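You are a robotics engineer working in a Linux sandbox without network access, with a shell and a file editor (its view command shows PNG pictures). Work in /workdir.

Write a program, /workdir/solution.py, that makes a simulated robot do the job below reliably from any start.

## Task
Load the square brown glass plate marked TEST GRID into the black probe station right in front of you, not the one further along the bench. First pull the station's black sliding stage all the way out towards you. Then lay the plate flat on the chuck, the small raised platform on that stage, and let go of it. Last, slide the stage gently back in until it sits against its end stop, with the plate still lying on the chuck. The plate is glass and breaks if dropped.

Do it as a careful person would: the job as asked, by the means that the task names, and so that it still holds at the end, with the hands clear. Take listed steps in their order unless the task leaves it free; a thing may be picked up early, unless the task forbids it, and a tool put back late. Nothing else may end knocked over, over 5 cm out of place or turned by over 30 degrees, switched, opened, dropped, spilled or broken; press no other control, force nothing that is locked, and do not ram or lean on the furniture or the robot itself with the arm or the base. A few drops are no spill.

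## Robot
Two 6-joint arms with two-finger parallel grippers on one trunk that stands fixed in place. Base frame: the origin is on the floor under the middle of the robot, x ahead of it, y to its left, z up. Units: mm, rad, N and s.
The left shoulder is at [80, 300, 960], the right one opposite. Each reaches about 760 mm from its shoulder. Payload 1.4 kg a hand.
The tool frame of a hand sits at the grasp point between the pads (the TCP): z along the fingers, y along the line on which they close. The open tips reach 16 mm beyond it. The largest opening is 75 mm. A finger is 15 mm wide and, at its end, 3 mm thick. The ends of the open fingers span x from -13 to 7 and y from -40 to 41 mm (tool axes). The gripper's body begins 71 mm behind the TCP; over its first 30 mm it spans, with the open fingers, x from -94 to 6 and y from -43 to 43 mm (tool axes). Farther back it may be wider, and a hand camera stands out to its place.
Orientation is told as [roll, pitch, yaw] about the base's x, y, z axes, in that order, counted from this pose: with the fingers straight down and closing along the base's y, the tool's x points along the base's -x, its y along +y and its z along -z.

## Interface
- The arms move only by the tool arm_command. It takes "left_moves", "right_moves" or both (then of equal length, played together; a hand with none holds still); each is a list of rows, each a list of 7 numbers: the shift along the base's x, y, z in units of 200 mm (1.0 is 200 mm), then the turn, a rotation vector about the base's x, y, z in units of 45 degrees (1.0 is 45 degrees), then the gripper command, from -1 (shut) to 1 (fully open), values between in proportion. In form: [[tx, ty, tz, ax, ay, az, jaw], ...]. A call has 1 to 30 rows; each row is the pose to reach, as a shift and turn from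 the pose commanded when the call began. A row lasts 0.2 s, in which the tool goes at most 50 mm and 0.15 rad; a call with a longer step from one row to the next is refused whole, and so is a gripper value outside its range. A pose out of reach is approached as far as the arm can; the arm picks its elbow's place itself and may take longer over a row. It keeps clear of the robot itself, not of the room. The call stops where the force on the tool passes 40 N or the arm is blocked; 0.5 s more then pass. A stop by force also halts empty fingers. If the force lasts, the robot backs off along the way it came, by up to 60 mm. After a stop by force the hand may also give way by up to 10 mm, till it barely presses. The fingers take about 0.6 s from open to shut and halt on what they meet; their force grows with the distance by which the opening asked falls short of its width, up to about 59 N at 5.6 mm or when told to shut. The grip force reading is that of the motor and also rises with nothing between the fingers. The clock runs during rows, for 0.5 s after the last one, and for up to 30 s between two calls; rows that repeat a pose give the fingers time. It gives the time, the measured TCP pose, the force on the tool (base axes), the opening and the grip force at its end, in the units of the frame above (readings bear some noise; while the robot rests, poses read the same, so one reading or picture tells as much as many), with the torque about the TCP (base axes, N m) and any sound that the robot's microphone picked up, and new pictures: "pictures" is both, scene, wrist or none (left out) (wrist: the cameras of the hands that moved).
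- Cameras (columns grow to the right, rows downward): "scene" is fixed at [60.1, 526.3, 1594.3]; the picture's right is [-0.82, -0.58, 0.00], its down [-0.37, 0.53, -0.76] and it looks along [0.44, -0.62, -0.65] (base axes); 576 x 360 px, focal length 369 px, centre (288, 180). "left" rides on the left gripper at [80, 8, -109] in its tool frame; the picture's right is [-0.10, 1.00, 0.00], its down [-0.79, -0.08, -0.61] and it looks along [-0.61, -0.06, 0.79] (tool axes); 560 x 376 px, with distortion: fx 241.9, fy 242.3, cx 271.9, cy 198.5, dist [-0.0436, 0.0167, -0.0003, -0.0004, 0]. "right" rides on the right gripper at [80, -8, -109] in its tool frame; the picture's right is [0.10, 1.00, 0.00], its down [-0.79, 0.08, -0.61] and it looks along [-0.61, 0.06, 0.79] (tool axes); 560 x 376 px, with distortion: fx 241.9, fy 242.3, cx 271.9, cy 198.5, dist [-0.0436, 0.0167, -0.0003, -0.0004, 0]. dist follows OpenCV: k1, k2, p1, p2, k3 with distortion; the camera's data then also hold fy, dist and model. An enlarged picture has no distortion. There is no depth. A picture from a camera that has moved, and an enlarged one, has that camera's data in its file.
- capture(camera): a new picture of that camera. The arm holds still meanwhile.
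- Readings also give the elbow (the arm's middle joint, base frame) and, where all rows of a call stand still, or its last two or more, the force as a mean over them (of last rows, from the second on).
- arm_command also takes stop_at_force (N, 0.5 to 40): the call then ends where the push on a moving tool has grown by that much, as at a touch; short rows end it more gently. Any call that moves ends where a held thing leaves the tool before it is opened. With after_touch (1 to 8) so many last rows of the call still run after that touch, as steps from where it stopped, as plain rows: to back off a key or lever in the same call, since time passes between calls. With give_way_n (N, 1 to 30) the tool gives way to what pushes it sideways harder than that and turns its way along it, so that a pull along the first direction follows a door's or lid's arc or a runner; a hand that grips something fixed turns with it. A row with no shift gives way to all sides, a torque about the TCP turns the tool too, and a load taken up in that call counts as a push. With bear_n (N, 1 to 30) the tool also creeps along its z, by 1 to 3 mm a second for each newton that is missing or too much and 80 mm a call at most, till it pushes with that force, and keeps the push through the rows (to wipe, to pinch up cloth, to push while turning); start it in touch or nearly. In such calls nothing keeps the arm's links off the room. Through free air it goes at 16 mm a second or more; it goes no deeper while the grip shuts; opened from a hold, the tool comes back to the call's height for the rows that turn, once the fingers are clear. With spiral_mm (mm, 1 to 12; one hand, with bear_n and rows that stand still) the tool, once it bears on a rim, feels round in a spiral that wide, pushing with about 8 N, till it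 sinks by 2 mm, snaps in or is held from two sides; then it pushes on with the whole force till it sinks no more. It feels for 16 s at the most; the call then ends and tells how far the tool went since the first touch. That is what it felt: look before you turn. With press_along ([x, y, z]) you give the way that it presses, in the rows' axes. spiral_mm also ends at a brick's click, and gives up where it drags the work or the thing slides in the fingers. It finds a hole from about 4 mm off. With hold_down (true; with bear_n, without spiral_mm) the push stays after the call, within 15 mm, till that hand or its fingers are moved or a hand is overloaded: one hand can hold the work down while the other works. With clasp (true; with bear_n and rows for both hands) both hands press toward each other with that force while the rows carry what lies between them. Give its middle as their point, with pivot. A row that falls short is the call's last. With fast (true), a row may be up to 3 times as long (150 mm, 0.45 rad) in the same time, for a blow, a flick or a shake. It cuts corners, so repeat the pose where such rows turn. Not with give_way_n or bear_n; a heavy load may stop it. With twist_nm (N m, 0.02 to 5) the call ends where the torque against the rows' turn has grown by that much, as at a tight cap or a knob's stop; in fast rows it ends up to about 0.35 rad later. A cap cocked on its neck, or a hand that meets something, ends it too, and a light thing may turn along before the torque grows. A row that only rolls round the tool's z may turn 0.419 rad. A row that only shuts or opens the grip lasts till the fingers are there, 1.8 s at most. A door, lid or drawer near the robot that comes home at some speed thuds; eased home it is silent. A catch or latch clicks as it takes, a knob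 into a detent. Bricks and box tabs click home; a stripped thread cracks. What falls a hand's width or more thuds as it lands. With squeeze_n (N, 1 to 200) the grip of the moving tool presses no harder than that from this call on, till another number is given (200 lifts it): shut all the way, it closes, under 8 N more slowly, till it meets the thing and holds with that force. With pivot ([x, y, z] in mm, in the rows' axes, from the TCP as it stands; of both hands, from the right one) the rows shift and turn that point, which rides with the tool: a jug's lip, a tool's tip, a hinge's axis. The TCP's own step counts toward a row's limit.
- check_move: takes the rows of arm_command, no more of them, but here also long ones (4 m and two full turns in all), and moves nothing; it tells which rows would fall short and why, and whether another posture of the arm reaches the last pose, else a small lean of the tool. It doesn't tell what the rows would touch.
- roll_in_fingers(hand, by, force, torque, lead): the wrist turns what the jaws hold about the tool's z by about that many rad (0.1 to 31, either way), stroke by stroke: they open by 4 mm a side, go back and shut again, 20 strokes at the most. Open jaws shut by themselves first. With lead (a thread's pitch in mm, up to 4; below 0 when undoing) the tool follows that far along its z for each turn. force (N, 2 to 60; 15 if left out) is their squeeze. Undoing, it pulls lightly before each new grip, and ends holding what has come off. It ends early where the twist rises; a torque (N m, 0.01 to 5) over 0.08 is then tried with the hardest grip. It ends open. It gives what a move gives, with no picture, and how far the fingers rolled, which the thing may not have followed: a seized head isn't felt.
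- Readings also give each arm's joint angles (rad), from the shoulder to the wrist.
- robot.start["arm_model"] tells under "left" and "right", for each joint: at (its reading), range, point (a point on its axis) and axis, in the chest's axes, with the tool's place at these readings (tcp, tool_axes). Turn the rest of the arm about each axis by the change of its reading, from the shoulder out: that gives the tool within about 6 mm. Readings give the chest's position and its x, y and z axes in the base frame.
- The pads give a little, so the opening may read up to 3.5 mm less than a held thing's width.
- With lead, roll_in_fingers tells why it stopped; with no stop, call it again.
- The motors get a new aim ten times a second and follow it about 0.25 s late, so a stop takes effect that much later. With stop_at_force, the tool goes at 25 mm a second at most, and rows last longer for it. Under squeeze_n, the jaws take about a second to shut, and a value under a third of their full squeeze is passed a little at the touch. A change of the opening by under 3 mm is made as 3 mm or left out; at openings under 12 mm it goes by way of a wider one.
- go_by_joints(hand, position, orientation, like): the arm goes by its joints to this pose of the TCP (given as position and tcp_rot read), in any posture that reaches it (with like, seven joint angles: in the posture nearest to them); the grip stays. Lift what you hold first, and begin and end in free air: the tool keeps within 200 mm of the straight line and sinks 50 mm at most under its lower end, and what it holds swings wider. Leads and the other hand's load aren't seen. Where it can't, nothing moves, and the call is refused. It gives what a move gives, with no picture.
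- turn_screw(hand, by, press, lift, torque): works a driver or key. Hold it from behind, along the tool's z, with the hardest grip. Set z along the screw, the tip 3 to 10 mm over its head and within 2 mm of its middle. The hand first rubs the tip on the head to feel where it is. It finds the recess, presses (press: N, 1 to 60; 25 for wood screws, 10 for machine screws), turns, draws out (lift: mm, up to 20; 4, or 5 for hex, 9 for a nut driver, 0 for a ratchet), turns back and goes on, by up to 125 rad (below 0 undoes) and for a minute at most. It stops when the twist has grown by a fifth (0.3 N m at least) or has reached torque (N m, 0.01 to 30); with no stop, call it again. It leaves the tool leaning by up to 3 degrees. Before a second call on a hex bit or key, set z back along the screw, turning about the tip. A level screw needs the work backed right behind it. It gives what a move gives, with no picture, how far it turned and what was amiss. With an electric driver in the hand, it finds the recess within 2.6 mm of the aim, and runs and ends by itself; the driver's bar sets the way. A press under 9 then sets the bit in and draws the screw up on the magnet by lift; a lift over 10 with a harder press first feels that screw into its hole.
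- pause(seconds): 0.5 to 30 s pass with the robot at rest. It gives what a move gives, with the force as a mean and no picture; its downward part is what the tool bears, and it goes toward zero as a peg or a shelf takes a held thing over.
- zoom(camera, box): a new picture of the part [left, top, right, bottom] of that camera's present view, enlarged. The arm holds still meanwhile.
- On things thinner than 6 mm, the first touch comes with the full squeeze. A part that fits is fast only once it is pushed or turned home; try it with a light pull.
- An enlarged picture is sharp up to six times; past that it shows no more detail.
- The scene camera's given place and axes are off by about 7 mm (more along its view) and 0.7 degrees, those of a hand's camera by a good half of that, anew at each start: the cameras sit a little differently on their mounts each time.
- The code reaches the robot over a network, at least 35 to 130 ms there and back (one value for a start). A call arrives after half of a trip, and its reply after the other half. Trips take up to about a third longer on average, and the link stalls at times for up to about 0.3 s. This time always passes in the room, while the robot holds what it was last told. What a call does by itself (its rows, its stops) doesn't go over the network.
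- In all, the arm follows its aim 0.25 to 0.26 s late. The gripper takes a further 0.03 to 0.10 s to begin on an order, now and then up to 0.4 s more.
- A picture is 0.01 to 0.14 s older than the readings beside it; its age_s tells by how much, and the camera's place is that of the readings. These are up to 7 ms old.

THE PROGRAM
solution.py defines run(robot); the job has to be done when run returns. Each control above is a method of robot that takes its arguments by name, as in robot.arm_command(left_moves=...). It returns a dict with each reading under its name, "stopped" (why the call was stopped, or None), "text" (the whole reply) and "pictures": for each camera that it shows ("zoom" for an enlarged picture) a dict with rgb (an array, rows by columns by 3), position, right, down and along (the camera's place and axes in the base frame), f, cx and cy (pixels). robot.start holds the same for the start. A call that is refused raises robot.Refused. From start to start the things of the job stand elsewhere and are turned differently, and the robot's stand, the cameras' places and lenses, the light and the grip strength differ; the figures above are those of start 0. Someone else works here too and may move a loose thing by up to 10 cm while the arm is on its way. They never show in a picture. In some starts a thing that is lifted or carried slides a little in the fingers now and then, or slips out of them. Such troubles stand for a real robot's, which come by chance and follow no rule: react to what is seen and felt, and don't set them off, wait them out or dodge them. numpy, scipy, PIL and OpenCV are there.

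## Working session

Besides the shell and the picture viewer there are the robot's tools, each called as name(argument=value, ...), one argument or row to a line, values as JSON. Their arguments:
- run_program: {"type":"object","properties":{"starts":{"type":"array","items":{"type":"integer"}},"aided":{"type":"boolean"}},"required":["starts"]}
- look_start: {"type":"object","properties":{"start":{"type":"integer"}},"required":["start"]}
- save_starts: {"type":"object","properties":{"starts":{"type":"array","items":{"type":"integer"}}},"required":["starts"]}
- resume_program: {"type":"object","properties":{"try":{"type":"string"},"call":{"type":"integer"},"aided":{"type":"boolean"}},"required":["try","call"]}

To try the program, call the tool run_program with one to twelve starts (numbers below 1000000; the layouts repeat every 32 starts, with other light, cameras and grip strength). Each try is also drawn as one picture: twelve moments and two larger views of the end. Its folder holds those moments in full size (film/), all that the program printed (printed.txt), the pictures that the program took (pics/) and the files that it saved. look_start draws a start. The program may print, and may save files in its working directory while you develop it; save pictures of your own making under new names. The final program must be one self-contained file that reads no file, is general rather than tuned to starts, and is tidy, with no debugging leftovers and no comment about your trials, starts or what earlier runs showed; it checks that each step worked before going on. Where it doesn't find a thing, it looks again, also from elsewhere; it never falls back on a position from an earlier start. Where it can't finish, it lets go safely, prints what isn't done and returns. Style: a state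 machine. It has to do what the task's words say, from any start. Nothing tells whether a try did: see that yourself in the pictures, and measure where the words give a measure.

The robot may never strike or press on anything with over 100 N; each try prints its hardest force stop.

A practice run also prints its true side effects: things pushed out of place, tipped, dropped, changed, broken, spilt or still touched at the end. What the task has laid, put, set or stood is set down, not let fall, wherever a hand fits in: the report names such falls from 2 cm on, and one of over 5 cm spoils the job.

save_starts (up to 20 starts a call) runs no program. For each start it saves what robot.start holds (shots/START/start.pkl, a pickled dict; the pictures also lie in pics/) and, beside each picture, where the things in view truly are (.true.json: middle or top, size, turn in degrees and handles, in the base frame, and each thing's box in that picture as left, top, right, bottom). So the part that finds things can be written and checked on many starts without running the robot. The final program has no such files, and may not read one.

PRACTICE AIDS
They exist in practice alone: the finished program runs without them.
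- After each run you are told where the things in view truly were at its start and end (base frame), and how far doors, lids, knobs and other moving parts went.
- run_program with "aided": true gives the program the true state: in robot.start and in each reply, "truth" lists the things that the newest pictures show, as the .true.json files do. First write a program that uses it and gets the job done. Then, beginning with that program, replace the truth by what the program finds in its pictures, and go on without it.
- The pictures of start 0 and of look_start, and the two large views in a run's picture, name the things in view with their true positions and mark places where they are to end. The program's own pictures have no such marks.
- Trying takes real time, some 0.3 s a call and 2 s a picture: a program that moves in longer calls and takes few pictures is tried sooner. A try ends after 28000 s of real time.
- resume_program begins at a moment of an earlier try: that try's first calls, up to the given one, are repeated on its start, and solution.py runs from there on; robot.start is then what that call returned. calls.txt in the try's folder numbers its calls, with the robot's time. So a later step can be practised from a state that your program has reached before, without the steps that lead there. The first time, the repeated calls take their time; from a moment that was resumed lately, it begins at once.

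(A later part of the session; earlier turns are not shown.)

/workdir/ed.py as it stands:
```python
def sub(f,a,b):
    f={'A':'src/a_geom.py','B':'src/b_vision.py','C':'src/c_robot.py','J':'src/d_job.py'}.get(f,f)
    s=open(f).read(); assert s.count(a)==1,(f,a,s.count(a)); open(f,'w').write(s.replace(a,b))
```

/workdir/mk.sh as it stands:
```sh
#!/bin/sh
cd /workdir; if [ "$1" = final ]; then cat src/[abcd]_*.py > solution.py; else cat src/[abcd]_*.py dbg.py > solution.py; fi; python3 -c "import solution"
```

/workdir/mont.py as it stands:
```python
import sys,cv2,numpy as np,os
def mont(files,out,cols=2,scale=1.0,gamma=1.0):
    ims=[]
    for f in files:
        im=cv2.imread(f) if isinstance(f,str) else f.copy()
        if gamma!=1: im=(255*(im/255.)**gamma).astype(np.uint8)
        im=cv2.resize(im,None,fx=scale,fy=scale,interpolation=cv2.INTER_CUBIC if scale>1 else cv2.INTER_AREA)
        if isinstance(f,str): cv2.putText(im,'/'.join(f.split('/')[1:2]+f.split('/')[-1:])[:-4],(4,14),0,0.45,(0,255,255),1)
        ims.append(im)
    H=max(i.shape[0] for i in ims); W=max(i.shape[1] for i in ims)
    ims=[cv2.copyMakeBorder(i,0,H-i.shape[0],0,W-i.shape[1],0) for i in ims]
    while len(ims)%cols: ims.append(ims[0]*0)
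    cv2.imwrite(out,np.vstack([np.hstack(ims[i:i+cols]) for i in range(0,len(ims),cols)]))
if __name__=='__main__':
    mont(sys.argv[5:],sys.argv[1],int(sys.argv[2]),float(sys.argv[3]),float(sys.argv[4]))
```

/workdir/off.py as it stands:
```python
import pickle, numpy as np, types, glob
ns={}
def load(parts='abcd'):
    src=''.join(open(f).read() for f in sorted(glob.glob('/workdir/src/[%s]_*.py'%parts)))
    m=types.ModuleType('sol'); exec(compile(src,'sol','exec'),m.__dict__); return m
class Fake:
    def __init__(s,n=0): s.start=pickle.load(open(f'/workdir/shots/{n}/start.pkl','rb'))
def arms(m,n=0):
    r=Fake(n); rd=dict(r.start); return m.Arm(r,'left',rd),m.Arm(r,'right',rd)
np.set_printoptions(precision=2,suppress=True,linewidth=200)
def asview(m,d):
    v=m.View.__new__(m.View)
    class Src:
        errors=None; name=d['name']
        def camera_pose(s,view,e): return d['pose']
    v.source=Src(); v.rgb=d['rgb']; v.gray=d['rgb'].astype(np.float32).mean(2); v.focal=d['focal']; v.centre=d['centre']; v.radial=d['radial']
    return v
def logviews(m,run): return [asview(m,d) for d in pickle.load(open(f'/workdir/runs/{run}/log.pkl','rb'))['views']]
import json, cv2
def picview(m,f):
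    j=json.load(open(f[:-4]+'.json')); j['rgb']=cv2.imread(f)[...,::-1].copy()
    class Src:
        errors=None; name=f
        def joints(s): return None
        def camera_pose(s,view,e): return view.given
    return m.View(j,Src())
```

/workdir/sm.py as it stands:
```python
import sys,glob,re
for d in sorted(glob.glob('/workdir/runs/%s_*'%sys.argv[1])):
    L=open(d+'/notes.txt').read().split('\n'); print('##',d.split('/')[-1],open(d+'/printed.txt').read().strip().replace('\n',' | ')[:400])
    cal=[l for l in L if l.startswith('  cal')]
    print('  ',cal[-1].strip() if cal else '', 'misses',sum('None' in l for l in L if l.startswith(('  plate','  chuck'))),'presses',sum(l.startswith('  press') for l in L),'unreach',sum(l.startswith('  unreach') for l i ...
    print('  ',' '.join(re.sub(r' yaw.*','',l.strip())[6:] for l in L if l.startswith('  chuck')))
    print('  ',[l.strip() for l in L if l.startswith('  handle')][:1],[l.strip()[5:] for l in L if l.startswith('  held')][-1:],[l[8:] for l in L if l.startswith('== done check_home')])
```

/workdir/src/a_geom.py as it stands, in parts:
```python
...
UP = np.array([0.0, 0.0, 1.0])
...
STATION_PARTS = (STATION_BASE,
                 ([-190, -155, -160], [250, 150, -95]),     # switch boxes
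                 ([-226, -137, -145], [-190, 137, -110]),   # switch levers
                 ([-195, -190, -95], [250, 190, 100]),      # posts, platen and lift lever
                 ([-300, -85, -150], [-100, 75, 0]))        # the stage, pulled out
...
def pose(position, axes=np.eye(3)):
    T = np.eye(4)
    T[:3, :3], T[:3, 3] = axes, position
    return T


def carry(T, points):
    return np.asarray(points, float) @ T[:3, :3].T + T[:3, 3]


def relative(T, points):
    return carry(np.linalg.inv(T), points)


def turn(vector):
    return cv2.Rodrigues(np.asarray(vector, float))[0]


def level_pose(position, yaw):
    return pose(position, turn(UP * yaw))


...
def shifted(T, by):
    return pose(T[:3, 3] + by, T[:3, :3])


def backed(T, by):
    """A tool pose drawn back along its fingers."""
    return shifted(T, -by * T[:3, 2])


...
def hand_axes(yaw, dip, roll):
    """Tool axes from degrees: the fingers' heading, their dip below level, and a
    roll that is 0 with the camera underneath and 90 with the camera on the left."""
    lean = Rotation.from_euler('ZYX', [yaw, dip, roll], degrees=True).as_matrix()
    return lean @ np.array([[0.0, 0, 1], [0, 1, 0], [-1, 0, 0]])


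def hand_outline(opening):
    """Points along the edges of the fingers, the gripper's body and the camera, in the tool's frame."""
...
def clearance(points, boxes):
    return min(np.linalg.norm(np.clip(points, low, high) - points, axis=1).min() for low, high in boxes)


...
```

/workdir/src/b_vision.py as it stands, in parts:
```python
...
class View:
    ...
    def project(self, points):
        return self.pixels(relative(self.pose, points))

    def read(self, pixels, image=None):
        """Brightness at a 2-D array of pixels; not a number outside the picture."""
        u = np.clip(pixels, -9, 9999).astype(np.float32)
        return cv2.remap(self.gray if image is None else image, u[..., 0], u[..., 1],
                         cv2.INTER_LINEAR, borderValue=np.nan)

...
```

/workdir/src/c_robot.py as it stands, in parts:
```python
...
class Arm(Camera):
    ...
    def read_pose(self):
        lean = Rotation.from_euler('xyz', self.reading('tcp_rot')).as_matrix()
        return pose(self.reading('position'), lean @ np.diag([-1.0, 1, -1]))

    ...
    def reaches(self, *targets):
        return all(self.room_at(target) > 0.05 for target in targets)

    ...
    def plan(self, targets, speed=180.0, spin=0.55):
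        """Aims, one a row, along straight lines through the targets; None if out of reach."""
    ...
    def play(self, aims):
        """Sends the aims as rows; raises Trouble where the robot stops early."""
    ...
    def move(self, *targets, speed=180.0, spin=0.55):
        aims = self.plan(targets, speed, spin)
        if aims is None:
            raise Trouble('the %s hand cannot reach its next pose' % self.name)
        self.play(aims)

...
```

```bash
cd /workdir; python3 sm.py 025 | cut -c1-200; sed -n '/== done check_laid/,$p' runs/025_start42/notes.txt | cut -c1-170; sed -n '/== done find_station/,/== done pull_stage/p' runs/025_start42/notes.txt | cut -c1-170
```

```text
## 025_start34 Done.
   cal 42 [0, 0, 0, 0, 0, 0, 0, 0, 0, 0] misses 0 presses 2 unreach 0
   left v12 [ 818.6   90.6 1101.5] left v13 [ 628.6   90.9 1102.7] right v40 [ 627.6   85.8 1106.1]
   ['handle [ 715.4  103.9 1001. ] dip 30'] ['[ 3.2  2.4 76.7] normal [-0.7  1. ]'] ['check_home t211 out -1.0 [1.2 0.8 1.7]']
## 025_start35 Done.
   cal 18 [0, 0, 0, 0, 0, 0, 0, 0, 0] misses 6 presses 1 unreach 0
   left v17 [ 762.    27.1 1101.6] left v18 [ 573.6   31.2 1102.9] right v33 [ 572.    30.7 1106.4]
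   ['handle [ 659.1   42.3 1001.2] dip 31'] ['[-0.1  3.6 74.9] normal [-0.6  0. ]'] ['check_home t188 out -2.0 [ 1.4 -0.   1.7]']
## 025_start40 slide_plate: the plate is no longer where it was | Done.
   cal 51 [0, 0, 0, 0, 2, 1, 1, 1, 1, 1] misses 5 presses 2 unreach 0
   left v16 [ 804.8   48.1 1099.8] left v17 [ 617.2   47.1 1101.7] right v39 [ 619.4   40.3 1104.3]
   ['handle [701.5  60.6 999.3] dip 29'] ['[ 5.7  3.  82. ] normal [-0.3  0.8]'] ['check_home t226 out -2.6 [-0.3  1.7  0.4]']
## 025_start41 Done.
   cal 27 [0, 0, 0, 0, 0, 0, 0, 0, 0, 0] misses 0 presses 2 unreach 0
   left v12 [ 761.1   80.7 1099.9] left v13 [ 572.1   86.4 1102.4] right v36 [ 572.6   82.8 1110.5]
   ['handle [658.3  95.8 999.5] dip 31'] ['[ 2.1  7.7 73.9] normal [-0.7  0.3]'] ['check_home t212 out -1.6 [-0.9  1.   2.1]']
## 025_start42 push_stage: the left hand cannot reach its next pose | push_stage: the left hand cannot reach its next pose | push_stage: the left hand cannot reach its next pose | push_stage: the left
   cal 56 [0, 0, 0, 0, 0, 0, 0, 0, 0, 0] misses 0 presses 1 unreach 0
   left v12 [ 825.4  -10.1 1102.2] left v13 [ 637.1   -8.2 1102.4] right v28 [ 642.1  -18.4 1108.1]
   ['handle [ 721.8    3.7 1000.8] dip 19'] ['[-2.9  4.1 89.3] normal [-0.   0.9]'] []
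## 025_start44 Done.
   cal 30 [0, 0, 0, 0, 0, 0, 0, 0, 0, 0] misses 0 presses 1 unreach 0
   left v12 [ 767.1   43.9 1097.3] left v13 [ 578.9   42.8 1099.5] right v28 [ 575.    37.1 1103.5]
   ['handle [663.9  56.7 996.9] dip 31'] ['[ 6.9  1.4 74. ] normal [-0.4  0.6]'] ['check_home t186 out -1.6 [ 0.3 -1.7  1.2]']
## 025_start45 Done.
   cal 39 [0, 0, 0, 0, 0, 0, 0, 0, 0, 0] misses 0 presses 3 unreach 0
   left v12 [ 756.5   43.9 1100.8] left v13 [ 568.4   44.7 1102.8] right v43 [ 567.5   40.3 1108.8]
   ['handle [ 653.4   57.7 1000.4] dip 31'] ['[ 6.9  3.8 77.3] normal [-0.5  0.9]'] ['check_home t221 out -2.8 [1.7 0.5 2.1]']
## 025_start46 Done.
   cal 32 [0, 0, 0, 0, 0, 0, 0, 0, 0, 0] misses 0 presses 1 unreach 0
   left v12 [ 813.3   44.6 1098.2] left v13 [ 625.4   46.1 1100.7] right v29 [ 624.8   43.1 1107.3]
   ['handle [710.   58.3 997.4] dip 26'] ['[ 3.9  5.4 79.2] normal [-0.1  0.7]'] ['check_home t189 out -2.2 [-0.9  1.1  2.3]']
== done check_laid t160 out 190.0 [-0.8  1.5  1.7]
  handle [ 531.8    5.2 1000.8] dip 19
    . l 6 t162 [ 489.1   17.9 1018.1] lag [-0.1 -2.7 -2.5] [-0.   0.1 -0.1] F [-1.5  2.1 -0.7] gap 44.6 0.0 
    . l 1 t163 [ 488.9   16.7 1016.3] lag [ 1.4 -1.8 -1.2] [-0.2  0.  -0. ] F [-1.7  3.4 -0.5] gap 44.6 0.0 
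    . l 1 t164 [ 489.5   15.6 1015.1] lag [ 2.2 -2.6 -1.2] [-0.5 -0.   0.1] F [-2.8  3.4 -1. ] gap 44.6 0.1 
    . l 3 t165 [ 511.    10.8 1005.4] lag [ 3.8 -3.3  0.4] [-0.1 -0.3 -0.2] F [-4.   2.9 -0.5] gap 44.6 0.1 
    . l 1 t166 [ 514.6    7.  1009.9] lag [ 2.6 -0.7 -2.3] [ 0.3 -0.   0.1] F [-2.1 -0.6  1.6] gap 44.6 0.1 
    . l 1 t166 [ 515.1    7.5 1010.4] lag [ 0.8  1.4 -5.5] [0.8 0.4 0.3] F [ 0.2 -1.2  0.3] gap 44.6 0.0 
    . l 1 t167 [ 514.     8.8 1007.9] lag [ 0.1  2.1 -6.2] [0.7 0.6 0.3] F [ 0.3 -1.   2.2] gap 44.6 0.0 
    . l 2 t168 [530.6   7.1 997.1] lag [ 2.1 -0.6 -1.9] [ 0.2  0.2 -0.2] F [-5.1  4.7 -0.1] gap 44.6 0.0 
    . l 1 t169 [531.1   6.3 997.5] lag [ 2.9 -1.8  1.2] [-0.2 -0.1 -0.3] F [-2.5  2.3 -0.1] gap 44.6 0.1 
    . l 1 t170 [ 533.7    3.1 1004.2] lag [ 1.   0.3 -2.1] [0.1 0.1 0.1] F [ 1.9 -1.7  0.4] gap 44.6 0.1 
    . l 1 t171 [ 533.2    3.8 1003.6] lag [-0.4  1.7 -4.9] [0.4 0.5 0. ] F [-0.4  1.9 -0.3] gap 44.6 0.1 
    . l 1 t172 [ 532.6    5.4 1000.4] lag [-1.2  1.5 -4.5] [ 0.2  0.5 -0. ] F [-1.4 -0.2 -0.2] gap 44.6 0.1 
    . l 3 t173 [ 533.3    5.6 1002.8] lag [-2.1  1.4 -6.8] [ 0.6  1.  -0.1] F [ 1.3 -2.1  1.3] gap 9.9 52.7 
    . l 20 t178 [ 705.9    5.8 1004.9] lag [ 3.4 -0.3 -9.2] [ 0.1  0.6 -0.7] F [-14.2   7.7   0.4] gap 9.9 53.0 
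    . l 2 t179 [ 709.1    5.5 1005.6] lag [ 3.7 -0.  -9.9] [ 0.1  0.6 -0.7] F [-8.8  3.8  0.2] gap 9.9 52.6 
    . l 2 t180 [ 712.     5.4 1005. ] lag [ 4.3  0.1 -9.3] [ 0.1  0.6 -0.7] F [-16.5   8.1   0.5] gap 9.9 53.4 
    . l 2 t181 [ 715.8    4.9 1005.7] lag [  3.9   0.5 -10. ] [ 0.1  0.6 -0.7] F [-14.7   7.1  -0.6] gap 9.9 53.2 
    . l 2 t182 [ 718.9    4.5 1006. ] lag [  4.4   0.9 -10.3] [ 0.1  0.7 -0.7] F [-7.4  2.5  1.6] gap 9.9 53.2 
    . l 2 t183 [ 722.9    4.1 1003.4] lag [ 4.   1.2 -7.8] [-0.   0.4 -0.7] F [ 1.6 -1.4  2.1] gap 9.9 53.7 
    . l 2 t184 [725.5   5.3 983.4] lag [ 5.4 -0.4 12.1] [-1.4 -1.8 -0.7] F [-8.6  2.3  0.8] gap 9.9 52.5 
  ! creep Trouble('the left hand cannot reach its next pose')
  ! push_stage Trouble('the left hand cannot reach its next pose')
    . r 1 t185 [ 330.7 -522.3 1080. ] lag [-0.2  0.3  2. ] [-0. -0.  0.] F [-0.6  2.2 -2.2] gap 75.0 0.1 
    . r 3 t186 [ 330.9 -522.4 1080.1] lag [-0.4  0.4  2. ] [-0. -0.  0.] F [-1.1  1.1 -2.2] gap 75.0 0.0 
    . r 1 t187 [ 331.4 -521.9 1080.1] lag [-1.4  1.8 -0. ] [ 0.1 -0.   0.1] F [ 0.9 -1.7  1.1] gap 75.0 0.1 
  ! recover Trouble('the left hand cannot reach its next pose')
    . r 1 t187 [ 331.  -521.2 1079.7] lag [ 0.4 -0.6  2.3] [-0.1 -0.1 -0. ] F [-1.2  1.3 -1.2] gap 75.0 0.2 
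    . r 3 t189 [ 330.8 -521.4 1079.8] lag [ 0.6 -0.4  2.2] [-0.  -0.1 -0. ] F [ 0.1 -0.3 -0.8] gap 75.0 0.1 
    . r 1 t189 [ 330.1 -520.2 1079. ] lag [-0.1  0.2  1. ] [ 0.  -0.2  0.1] F [ 3.7 -3.9  3.6] gap 75.0 0.0 
  ! recover Trouble('the left hand cannot reach its next pose')
    . r 1 t190 [ 329.7 -519.9 1078.9] lag [ 0.4 -0.3  2.1] [-0.  -0.1  0. ] F [ 1.6 -1.6  0.2] gap 75.0 0.0 
    . r 3 t191 [ 329.7 -519.9 1078.9] lag [ 0.4 -0.3  2.1] [-0.  -0.1  0. ] F [ 0.7 -0.8  0.1] gap 75.0 0.2 
    . r 1 t192 [ 329.8 -520.  1079. ] lag [0.2 0.  1. ] [ 0.  -0.2 -0.1] F [ 2.7 -2.2  2.4] gap 75.0 0.0 
  ! recover Trouble('the left hand cannot reach its next pose')
    . r 1 t193 [ 329.4 -519.3 1079. ] lag [ 0.4 -0.7  1.9] [-0.1  0.  -0.1] F [-2.2  1.5 -2.4] gap 75.0 0.0 
    . r 3 t194 [ 329.3 -519.3 1079.1] lag [ 0.5 -0.7  1.8] [-0.1  0.  -0.1] F [ 0.6 -0.1 -0.8] gap 75.0 0.1 
    . r 1 t195 [ 329.3 -519.3 1079.1] lag [ 0.7 -0.7  0.8] [-0.1 -0.2 -0.2] F [ 1.  -0.5  0.6] gap 75.0 0.0 
  ! give_up Trouble('the left hand cannot reach its next pose')
errors left [ 0.8  2.1 -5.9] [-0.4  0.2  0.1 -0.1 -0.5  0.4 -3.8  0.4 -0.4]
errors right [ 4.  -4.8 -0.5] [ 0.3 -0.2 -0.2 -0.6 -0.5 -0.  -4.3 -0.7  4.9]
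errors scene [17.5 -3.1 -3.9] [-0.2  0.8  1. ]
== done find_station t40 out 0.0 
  handle [ 721.8    3.7 1000.8] dip 19
    . l 9 t43 [ 561.9   40.9 1058.8] lag [ 2.9 -0.6 -3.9] [-0.4  0.3  0.2] F [-4.5  3.4 -1. ] gap 45.0 0.2 
    . l 6 t44 [ 677.1   11.3 1018. ] lag [ 3.   2.1 -2.9] [ 0.3  0.5 -0.1] F [-9.6  5.2 -1.5] gap 45.0 0.0 
    . l 1 t45 [ 680.5   12.5 1016. ] lag [ 2.8  3.1 -3.9] [ 0.4  0.6 -0.4] F [-6.7  4.3 -0.4] gap 45.0 0.1 
    . l 3 t46 [ 704.7    8.4 1011.3] lag [ 1.7  1.8 -7.1] [0.5 0.4 0.1] F [-7.   3.8 -1. ] gap 45.0 0.1 
    . l 1 t47 [ 704.2    8.6 1009.8] lag [ 0.8  1.3 -9.7] [1.  0.7 0.2] F [ 1.8 -2.4  1.5] gap 45.0 0.1 
    . l 1 t48 [ 703.6    6.9 1006.3] lag [ 0.6  2.3 -8.8] [0.8 0.8 0.2] F [-11.6   8.5  -0.5] gap 45.0 0.0 
    . l 2 t49 [720.    2.2 984. ] lag [3.1 2.5 6.9] [-0.4 -1.  -0.1] F [ 0.2 -0.1  1.8] gap 45.0 0.0 
    . l 2 t50 [724.4   4.4 997.8] lag [0.5 1.8 9.9] [-0.3 -0.8 -0. ] F [ 0.8 -0.7 -0.2] gap 45.0 0.0 
    . l 1 t51 [721.6   3.6 999. ] lag [ 0.7  2.  11.8] [-0.2 -0.7  0.1] F [ 1.4 -0.4 -2.4] gap 45.0 0.1 
    . l 3 t52 [ 724.7    3.7 1007.1] lag [-2.7  2.1  3.8] [0.2 0.9 0.1] F [ 2.4 -1.3 -0.6] gap 9.9 53.3 
    . l 20 t57 [ 548.6    4.1 1004. ] lag [-4.3  2.9  7.1] [ 0.4 -0.4  1.2] F [ 6.9 -4.8 -0.4] gap 9.9 53.1 
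    . l 2 t58 [ 546.3    4.3 1003.9] lag [-5.6  2.8  7.2] [ 0.4 -0.4  1.2] F [ 6.9 -5.   0.3] gap 9.9 53.2 
    . l 2 t59 [ 542.6    4.3 1004.2] lag [-5.3  2.8  6.8] [ 0.4 -0.5  1.2] F [ 9.9 -6.9 -0.1] gap 9.9 52.7 
    . l 2 t60 [ 539.3    4.2 1004.2] lag [-5.5  2.9  6.9] [ 0.4 -0.5  1.2] F [ 9.7 -7.6 -0.3] gap 9.9 53.1 
    . l 2 t61 [ 535.2    3.9 1003.9] lag [-4.9  3.2  7.1] [ 0.3 -0.5  1.1] F [ 6.7 -2.7  0.3] gap 9.9 52.6 
    . l 2 t62 [ 531.4    4.  1004.1] lag [-4.6  3.2  6.9] [ 0.3 -0.4  1.2] F [ 8.3 -6.2 -0.5] gap 9.9 52.6 
    . l 2 t63 [ 529.9    4.2 1004. ] lag [-6.7  3.   7.1] [ 0.3 -0.4  1.2] F [10.4 -6.7 -0.1] gap 9.9 52.7 
    . l 2 t64 [ 529.6    4.1 1003.8] lag [-9.9  3.2  7.3] [ 0.4 -0.3  1.2] F [11.6 -5.4 -1.1] gap 9.9 53.5 
  creep True {'step': 3.5, 'stall': 4.0, 'free': 7.9, 'most': 25.9}
    . l 2 t65 [ 530.     3.9 1003.8] lag [-4.4  0.2  2.2] [ 0.1 -0.   0.2] F [ 5.9 -4.2 -0.7] gap 9.9 53.2 
    . l 3 t67 [ 529.5    4.5 1001.9] lag [-3.9 -0.4  4. ] [-0.  -0.2  0.2] F [ 3.3 -3.4 -0.6] gap 44.8 0.0 
    . l 1 t68 [ 523.     5.4 1001.2] lag [-0.9 -0.8  7.8] [-0.5 -0.1  0.2] F [ 1.4  0.2 -1.5] gap 44.8 0.0 
    . l 1 t68 [ 520.7    7.2 1005. ] lag [-1.2 -1.9  9.8] [-0.6 -0.5 -0. ] F [ 1.   0.1 -4.5] gap 44.8 0.0 
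    . l 1 t69 [ 513.6    6.  1017.1] lag [-1.9  0.2  2.3] [-0.  -0.1  0.1] F [ 4.5 -3.7  0.6] gap 44.8 0.1 
    . l 2 t70 [ 502.5   10.2 1012.7] lag [-2.4  0.5  3. ] [-0.2 -0.3  0.3] F [ 3.  -2.3 -0.8] gap 44.8 0.2 
    . l 1 t71 [ 490.7   12.4 1017.2] lag [-2.6  1.4  1. ] [0.1 0.  0.3] F [ 4.1 -3.1 -1. ] gap 44.8 0.0 
== done pull_stage t71 out 195.0 
```

```bash
cd /workdir; cat > t32.py <<'EOF'
from off import *
m=load(); L,R=arms(m)
L.errors[6:]=np.radians([-0.1,-0.5,0.4,-3.8,0.4,-0.4])
st=m.level_pose([825.4,-10.1,1102.2],np.radians(0.4))
parts=m.STATION_PARTS[:3]
for roll in (90,-90):
  for head in (-12,-18,-24,-30,-36):
    out=[]
    for slope in (19,22,25,28,31):
        g=m.backed(st@m.pose(m.HANDLE,m.turn([0,np.radians(slope),0])@m.hand_axes(head,0,roll)),5)
        sp=max([s for s in range(-20,70,1) if L.reaches(m.shifted(g,s*st[:3,0]))] or [-99])
        cl=min(m.clearance(m.relative(st,m.carry(m.backed(g,b),m.hand_outline(45))),parts) for b in (0,20,40,60))
        out.append('%3d/%4.1f'%(sp,cl))
    print(roll,head,out)
EOF
python3 t32.py; ls runs/025_start42/film runs/025_start42/pics | head -60
```

```text
90 -12 ['  5/ 0.0', ' -3/ 0.0', '-13/ 0.0', '-99/ 0.0', '-99/ 0.0']
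90 -18 [' 17/ 0.0', '  9/ 0.0', '  0/ 0.0', '-10/ 0.0', '-99/ 0.0']
90 -24 [' 26/ 0.0', ' 18/ 0.0', ' 10/ 0.0', '  0/ 0.0', '-10/ 0.0']
90 -30 [' 32/ 0.0', ' 25/ 0.0', ' 17/ 0.0', '  8/ 0.0', ' -2/ 0.0']
90 -36 [' 36/ 0.0', ' 29/ 0.0', ' 21/ 0.0', ' 13/ 0.0', '  4/ 0.0']
-90 -12 [' 34/ 0.0', ' 27/ 0.0', ' 19/ 0.0', ' 10/ 0.0', '  0/ 0.0']
-90 -18 [' 33/ 0.0', ' 27/ 0.0', ' 19/ 0.0', ' 11/ 0.0', '  2/ 0.0']
-90 -24 [' 30/ 0.0', ' 24/ 0.0', ' 17/ 0.0', '  9/ 0.0', '  1/ 0.0']
-90 -30 [' 24/ 0.0', ' 18/ 0.0', ' 12/ 0.0', '  6/ 0.0', ' -2/ 0.0']
-90 -36 [' 16/ 0.0', ' 11/ 0.0', '  6/ 0.0', '  0/ 0.0', ' -7/ 0.0']
runs/025_start42/film:
00_0s.png
01_17s.png
02_28s.png
03_45s.png
04_62s.png
05_74s.png
06_94s.png
07_107s.png
08_126s.png
09_154s.png
10_171s.png
11_195s.png

runs/025_start42/pics:
000_left.json
000_left.png
000_right.json
000_right.png
000_scene.json
000_scene.png
004_right.json
004_right.png
005_zoom.json
005_zoom.png
008_zoom.json
008_zoom.png
011_zoom.json
011_zoom.png
013_zoom.json
013_zoom.png
016_zoom.json
016_zoom.png
018_zoom.json
018_zoom.png
021_zoom.json
021_zoom.png
023_zoom.json
023_zoom.png
027_zoom.json
027_zoom.png
030_zoom.json
030_zoom.png
034_left.json
034_left.png
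035_zoom.json
035_zoom.png
068_zoom.json
068_zoom.png
071_zoom.json
071_zoom.png
072_right.json
072_right.png
075_zoom.json
075_zoom.png
076_right.json
076_right.png
079_zoom.json
079_zoom.png
082_zoom.json
```

```bash
cd /workdir; cat vw.py; python3 - <<'EOF'
import cv2,glob,numpy as np
fs=sorted(glob.glob('/workdir/runs/025_start42/film/*'))
print(fs)
EOF
```

```text
import pickle,sys,cv2,numpy as np
from mont import mont
def views(run): return pickle.load(open(f'/workdir/runs/{run}/log.pkl','rb'))['views']
if __name__=='__main__':
    V=views(sys.argv[1]); idx=[int(i) for i in sys.argv[5:]]
    ims=[]
    for i in idx:
        im=V[i]['rgb'][...,::-1].copy(); im=(255*(im/255.)**float(sys.argv[4])).astype(np.uint8); cv2.putText(im,str(i),(4,14),0,0.5,(0,255,255),1); ims.append(im)
    mont(ims,'v/m.png',int(sys.argv[2]),float(sys.argv[3]))
    print(len(V),[(i,v['name'],v['rgb'].shape[:2],int(v['focal'][0])) for i,v in enumerate(V)] if len(idx)==1 else '')
['/workdir/runs/025_start42/film/00_0s.png', '/workdir/runs/025_start42/film/01_17s.png', '/workdir/runs/025_start42/film/02_28s.png', '/workdir/runs/025_start42/film/03_45s.png', '/workdir/runs/025_start42/film/04_62s.png', '/workdir/runs/025_start42/film/05_74s.png', '/workdir/runs/025_start42/film/06_94s.png', '/workdir/runs/025_start42/film/07_107s.png', '/workdir/runs/025_start42/film/08_126s.png', '/workdir/runs/025_start42/film/09_154s.png', '/workdir/runs/025_start42/film/10_171s.png', '/workdir/runs/025_start42/film/11_195s.png']
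```

```bash
cd /workdir; python3 - <<'EOF'
import cv2,numpy as np
a=cv2.imread('runs/025_start42/pics/034_left.png'); b=cv2.imread('runs/025_start42/film/11_195s.png')
print(a.shape,b.shape)
g=lambda im:(255*(im/255.)**0.5).astype(np.uint8)
a=cv2.resize(cv2.rotate(g(a),cv2.ROTATE_90_COUNTERCLOCKWISE),None,fx=1.6,fy=1.6,interpolation=cv2.INTER_CUBIC)
b=cv2.resize(g(b),None,fx=900/b.shape[1],fy=900/b.shape[1],interpolation=cv2.INTER_CUBIC)
H=max(a.shape[0],b.shape[0]); o=np.zeros((H,a.shape[1]+b.shape[1],3),np.uint8); o[:a.shape[0],:a.shape[1]]=a; o[:b.shape[0],a.shape[1]:]=b
cv2.imwrite('v/m.png',o)
EOF
```

```text
(376, 560, 3) (400, 640, 3)
```

View /workdir/v/m.png

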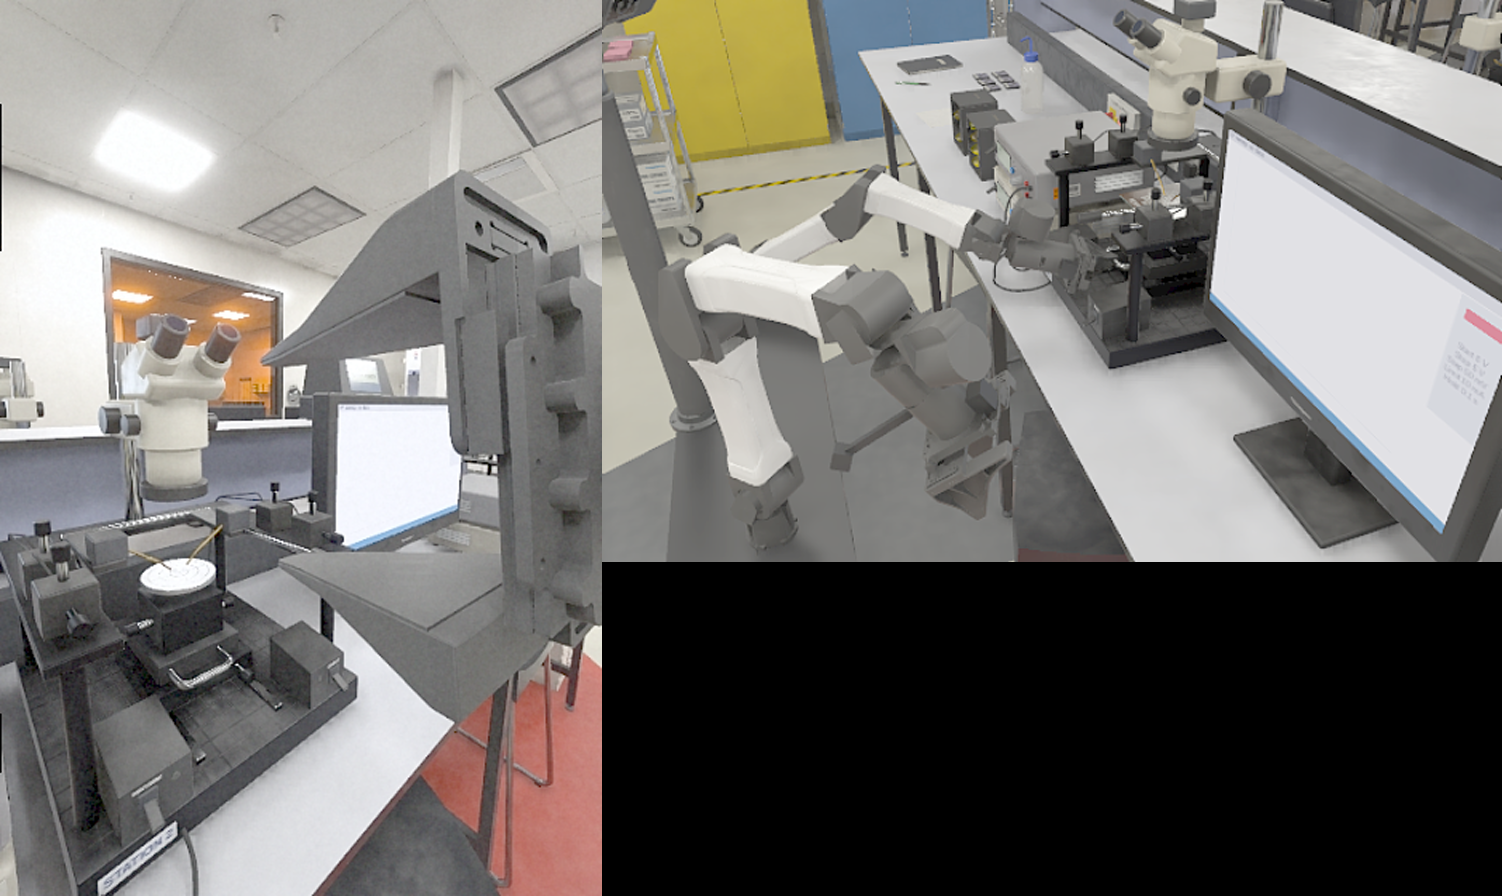

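```bash
cd /workdir; grep -h "capture left\|chuck left" runs/025_start41/notes.txt runs/025_start34/notes.txt; cat > t33.py <<'EOF'
from off import *
import itertools
m=load()
def draw(v,st,boxes,S=4,crop=None):
    im=(255*(v.rgb[...,::-1]/255.)**0.45).astype(np.uint8)
    im=cv2.resize(im,None,fx=S,fy=S,interpolation=cv2.INTER_CUBIC)
    for (lo,hi),col in boxes:
        C=np.array(list(itertools.product(*zip(lo,hi))),float)
        for a,b in itertools.combinations(range(8),2):
            if (C[a]!=C[b]).sum()==1:
                p=((v.project(m.carry(st,np.linspace(C[a],C[b],6)))+0.5)*S).astype(np.int32)
                cv2.polylines(im,[p],False,col,1,cv2.LINE_AA)
    p=(v.project(m.carry(st,[[-150,50,-80]]))[0]*S).astype(int)
    im=im[max(p[1]-330,0):p[1]+330,max(p[0]-400,0):p[0]+400]
    return cv2.rotate(im,cv2.ROTATE_90_COUNTERCLOCKWISE)
boxes=[(([-190,97,-157],[-120,150,-98]),(0,255,0)),(([-190,-155,-157],[-120,-100,-98]),(0,255,0)),(([-150,158,-157],[-128,180,0]),(0,255,255)),(([-104,-30,-108],[-94,40,-98]),(0,0,255))]
ims=[]
for run,k,pos in (('025_start41',11,[761.1,80.7,1099.9]),('025_start42',11,[825.4,-10.1,1102.2])):
    V=logviews(m,run)
    import re
    yaw=float(re.search(r'chuck left v\d+ .*yaw (\S+)',open(f'runs/{run}/notes.txt').read()).group(1))
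    ims.append(draw(V[k],m.level_pose(pos,np.radians(yaw)),boxes))
H=max(i.shape[0] for i in ims)
cv2.imwrite('v/m.png',np.hstack([np.pad(i,((0,H-i.shape[0]),(0,0),(0,0))) for i in ims]))
EOF
python3 t33.py
```

```text
  capture left v11
  chuck left v12 [ 761.1   80.7 1099.9] yaw -1.2 tilt [0. 0.] 
  chuck left v13 [ 572.1   86.4 1102.4] yaw -1.1 tilt [0. 0.] 
  capture left v11
  chuck left v12 [ 818.6   90.6 1101.5] yaw -0.2 tilt [0. 0.] 
  chuck left v13 [ 628.6   90.9 1102.7] yaw -0.1 tilt [0. 0.] 
```

View /workdir/v/m.png

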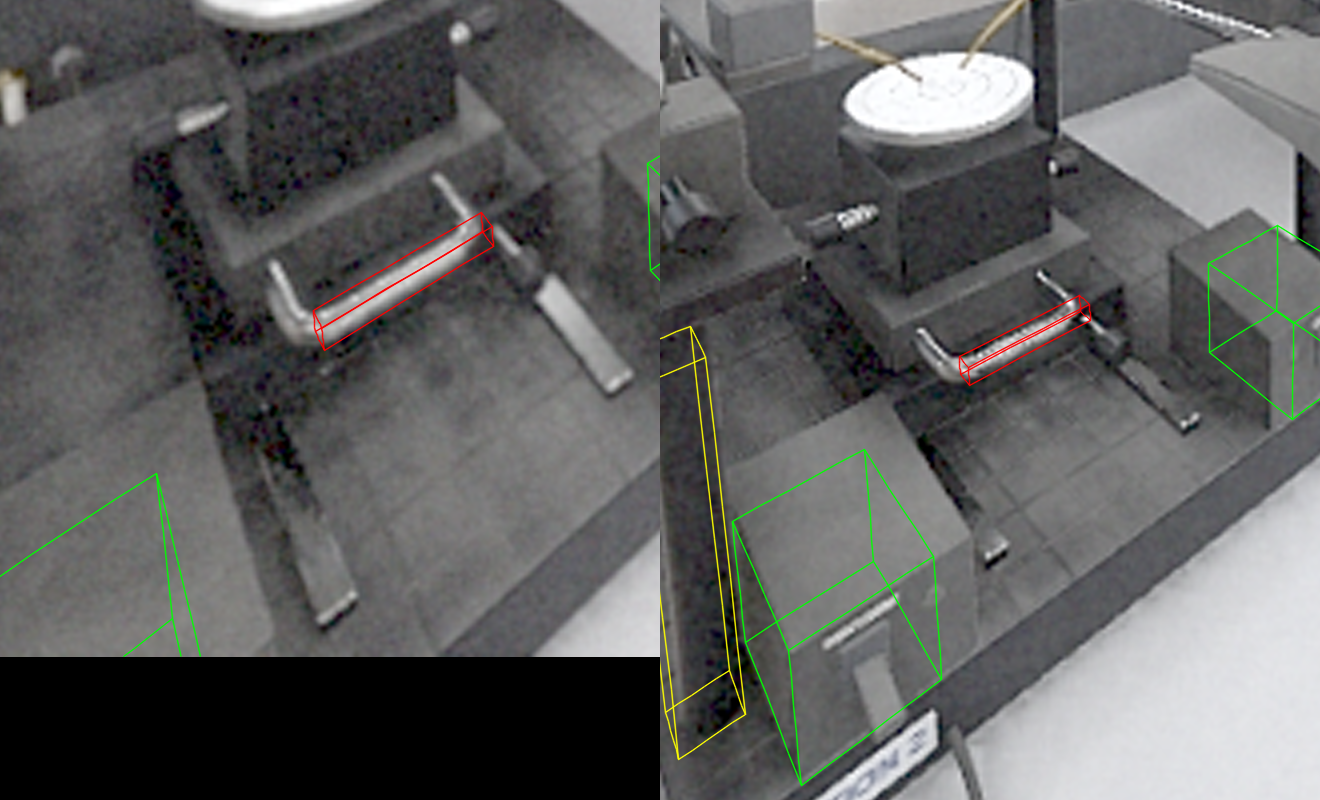

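```bash
cd /workdir; cat > t32.py <<'EOF'
from off import *
import itertools
m=load(); L,R=arms(m)
L.errors[6:]=np.radians([-0.1,-0.5,0.4,-3.8,0.4,-0.4])
st=m.level_pose([825.4,-10.1,1102.2],np.radians(0.4))
parts=dict(lbox=([-188,82,-157],[-100,150,-98]),rbox=([-188,-150,-157],[-100,-82,-98]),post=([-150,158,-157],[-128,180,0]),base=([-190,-185,-210],[250,185,-150]),platen=([-195,110,-10],[250,190,100]))
c=np.array([80,-1,-109.]); dn=np.array([-.79,0,-.61]); al=np.array([-.61,0,.79]); rt=np.array([0,1.,0])
cam=np.array([c+a*dn+b*rt+d*al for a in np.linspace(-21,21,5) for b in (-21,21) for d in (0,-12,-23)])
hand=np.vstack([m.hand_outline(45)[:-8],cam])
for head,slope,roll in ((-12,31,90),(-12,28,90),(-12,25,90),(-12,19,90),(-16,27,92),(-16,26,94),(-19,25,94),(-19,24,96),(-20,22,96),(-20,19,97),(-22,19,98),(-22,21,98)):
    g=m.backed(st@m.pose(m.HANDLE,m.turn([0,np.radians(slope),0])@m.hand_axes(head,0,roll)),5)
    sp=max([s for s in range(-40,70,1) if L.reaches(m.shifted(g,s*st[:3,0]))] or [-99])
    P=np.vstack([m.relative(st,m.carry(m.backed(g,b),hand)) for b in (0,20,40,60,100)]+[m.relative(st,m.carry(g,hand))-[b,0,0] for b in (20,40,60)])
    print(head,slope,roll,'spare',sp,{k:round(m.clearance(P,[b]),1) for k,b in parts.items()})
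EOF
python3 t32.py
```

```text
-12 31 90 spare -35 {'lbox': np.float64(16.8), 'rbox': np.float64(29.6), 'post': np.float64(23.1), 'base': np.float64(18.9), 'platen': np.float64(10.3)}
-12 28 90 spare -23 {'lbox': np.float64(12.6), 'rbox': np.float64(29.6), 'post': np.float64(25.9), 'base': np.float64(18.8), 'platen': np.float64(17.1)}
-12 25 90 spare -13 {'lbox': np.float64(8.4), 'rbox': np.float64(29.5), 'post': np.float64(28.6), 'base': np.float64(18.7), 'platen': np.float64(23.7)}
-12 19 90 spare 5 {'lbox': np.float64(0.0), 'rbox': np.float64(29.4), 'post': np.float64(32.4), 'base': np.float64(18.9), 'platen': np.float64(36.7)}
-16 27 92 spare -9 {'lbox': np.float64(10.4), 'rbox': np.float64(37.7), 'post': np.float64(15.4), 'base': np.float64(18.7), 'platen': np.float64(15.9)}
-16 26 94 spare -5 {'lbox': np.float64(12.1), 'rbox': np.float64(39.5), 'post': np.float64(15.5), 'base': np.float64(18.9), 'platen': np.float64(14.4)}
-19 25 94 spare 4 {'lbox': np.float64(8.2), 'rbox': np.float64(44.4), 'post': np.float64(8.5), 'base': np.float64(18.8), 'platen': np.float64(16.6)}
-19 24 96 spare 8 {'lbox': np.float64(10.1), 'rbox': np.float64(46.2), 'post': np.float64(8.8), 'base': np.float64(19.0), 'platen': np.float64(15.4)}
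-20 22 96 spare 16 {'lbox': np.float64(7.1), 'rbox': np.float64(47.7), 'post': np.float64(7.9), 'base': np.float64(19.1), 'platen': np.float64(19.6)}
-20 19 97 spare 24 {'lbox': np.float64(5.5), 'rbox': np.float64(48.3), 'post': np.float64(10.4), 'base': np.float64(19.3), 'platen': np.float64(24.4)}
-22 19 98 spare 27 {'lbox': np.float64(5.6), 'rbox': np.float64(52.6), 'post': np.float64(4.9), 'base': np.float64(19.2), 'platen': np.float64(22.1)}
-22 21 98 spare 22 {'lbox': np.float64(7.6), 'rbox': np.float64(52.8), 'post': np.float64(3.3), 'base': np.float64(19.3), 'platen': np.float64(17.5)}
```

```bash
cd /workdir; sed -i 's/^for head,slope,roll in .*/for head,slope,roll in ((-12,31,90),(-12,28,90),(-12,25,92),(-15,24,95),(-18,22,98),(-20,19,100)):/' t32.py; python3 t32.py | sed 's/np.float64//g'; cat > e6.py <<'EOF'
from ed import sub
sub('A', '''SPARE_REACH = 24.0
HANDLE = np.array([-99.0, 12.0, -103.0])
''', '''HANDLE = np.array([-99.0, 12.0, -103.0])
''')
sub('A', '''# How the plate is offered at the bench's edge and taken.''', '''# How the handle is taken: heading, slope and roll in degrees, from the grip that
# best clears the switch boxes to the one that reaches farthest.
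HANDLE_GRIPS = ((-12, 31, 90), (-12, 28, 90), (-12, 25, 92), (-15, 24, 95), (-18, 22, 98), (-20, 19, 100))
SPARE_REACH = 24.0

# How the plate is offered at the bench's edge and taken.''')
sub('J', '''        for slope in np.radians(np.arange(32, 18, -1)):
            grip = backed(self.station @ pose(HANDLE, turn([0, slope, 0]) @ hand_axes(-12, 0, 90)), 5)
''', '''        for yaw, slope, roll in HANDLE_GRIPS:
            axes = turn([0, np.radians(slope), 0]) @ hand_axes(yaw, 0, roll)
            grip = backed(self.station @ pose(HANDLE, axes), 5)
''')
sub('J', '''"""The left hand's pose on the handle: as steep as its reach allows, to clear the switch boxes."""''', '''"""The left hand's pose on the handle: the first grip that can take the stage all the way home."""''')
sub('C', '''        self.move(shifted(self.pose, 2 * UP + lead), speed=30.0)''', '''        self.play(self.plan([shifted(self.pose, 2 * UP + lead)], speed=30.0) or [self.read_pose()])''')
EOF
python3 e6.py; ./mk.sh
```

```text
-12 31 90 spare -35 {'lbox': (16.8), 'rbox': (29.6), 'post': (23.1), 'base': (18.9), 'platen': (10.3)}
-12 28 90 spare -23 {'lbox': (12.6), 'rbox': (29.6), 'post': (25.9), 'base': (18.8), 'platen': (17.1)}
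-12 25 92 spare -12 {'lbox': (11.4), 'rbox': (31.3), 'post': (27.7), 'base': (18.9), 'platen': (20.1)}
-15 24 95 spare 0 {'lbox': (12.1), 'rbox': (38.7), 'post': (19.6), 'base': (19.1), 'platen': (16.4)}
-18 22 98 spare 13 {'lbox': (11.9), 'rbox': (46.3), 'post': (12.9), 'base': (19.1), 'platen': (16.0)}
-20 19 100 spare 25 {'lbox': (10.3), 'rbox': (51.2), 'post': (10.3), 'base': (17.6), 'platen': (19.2)}
```

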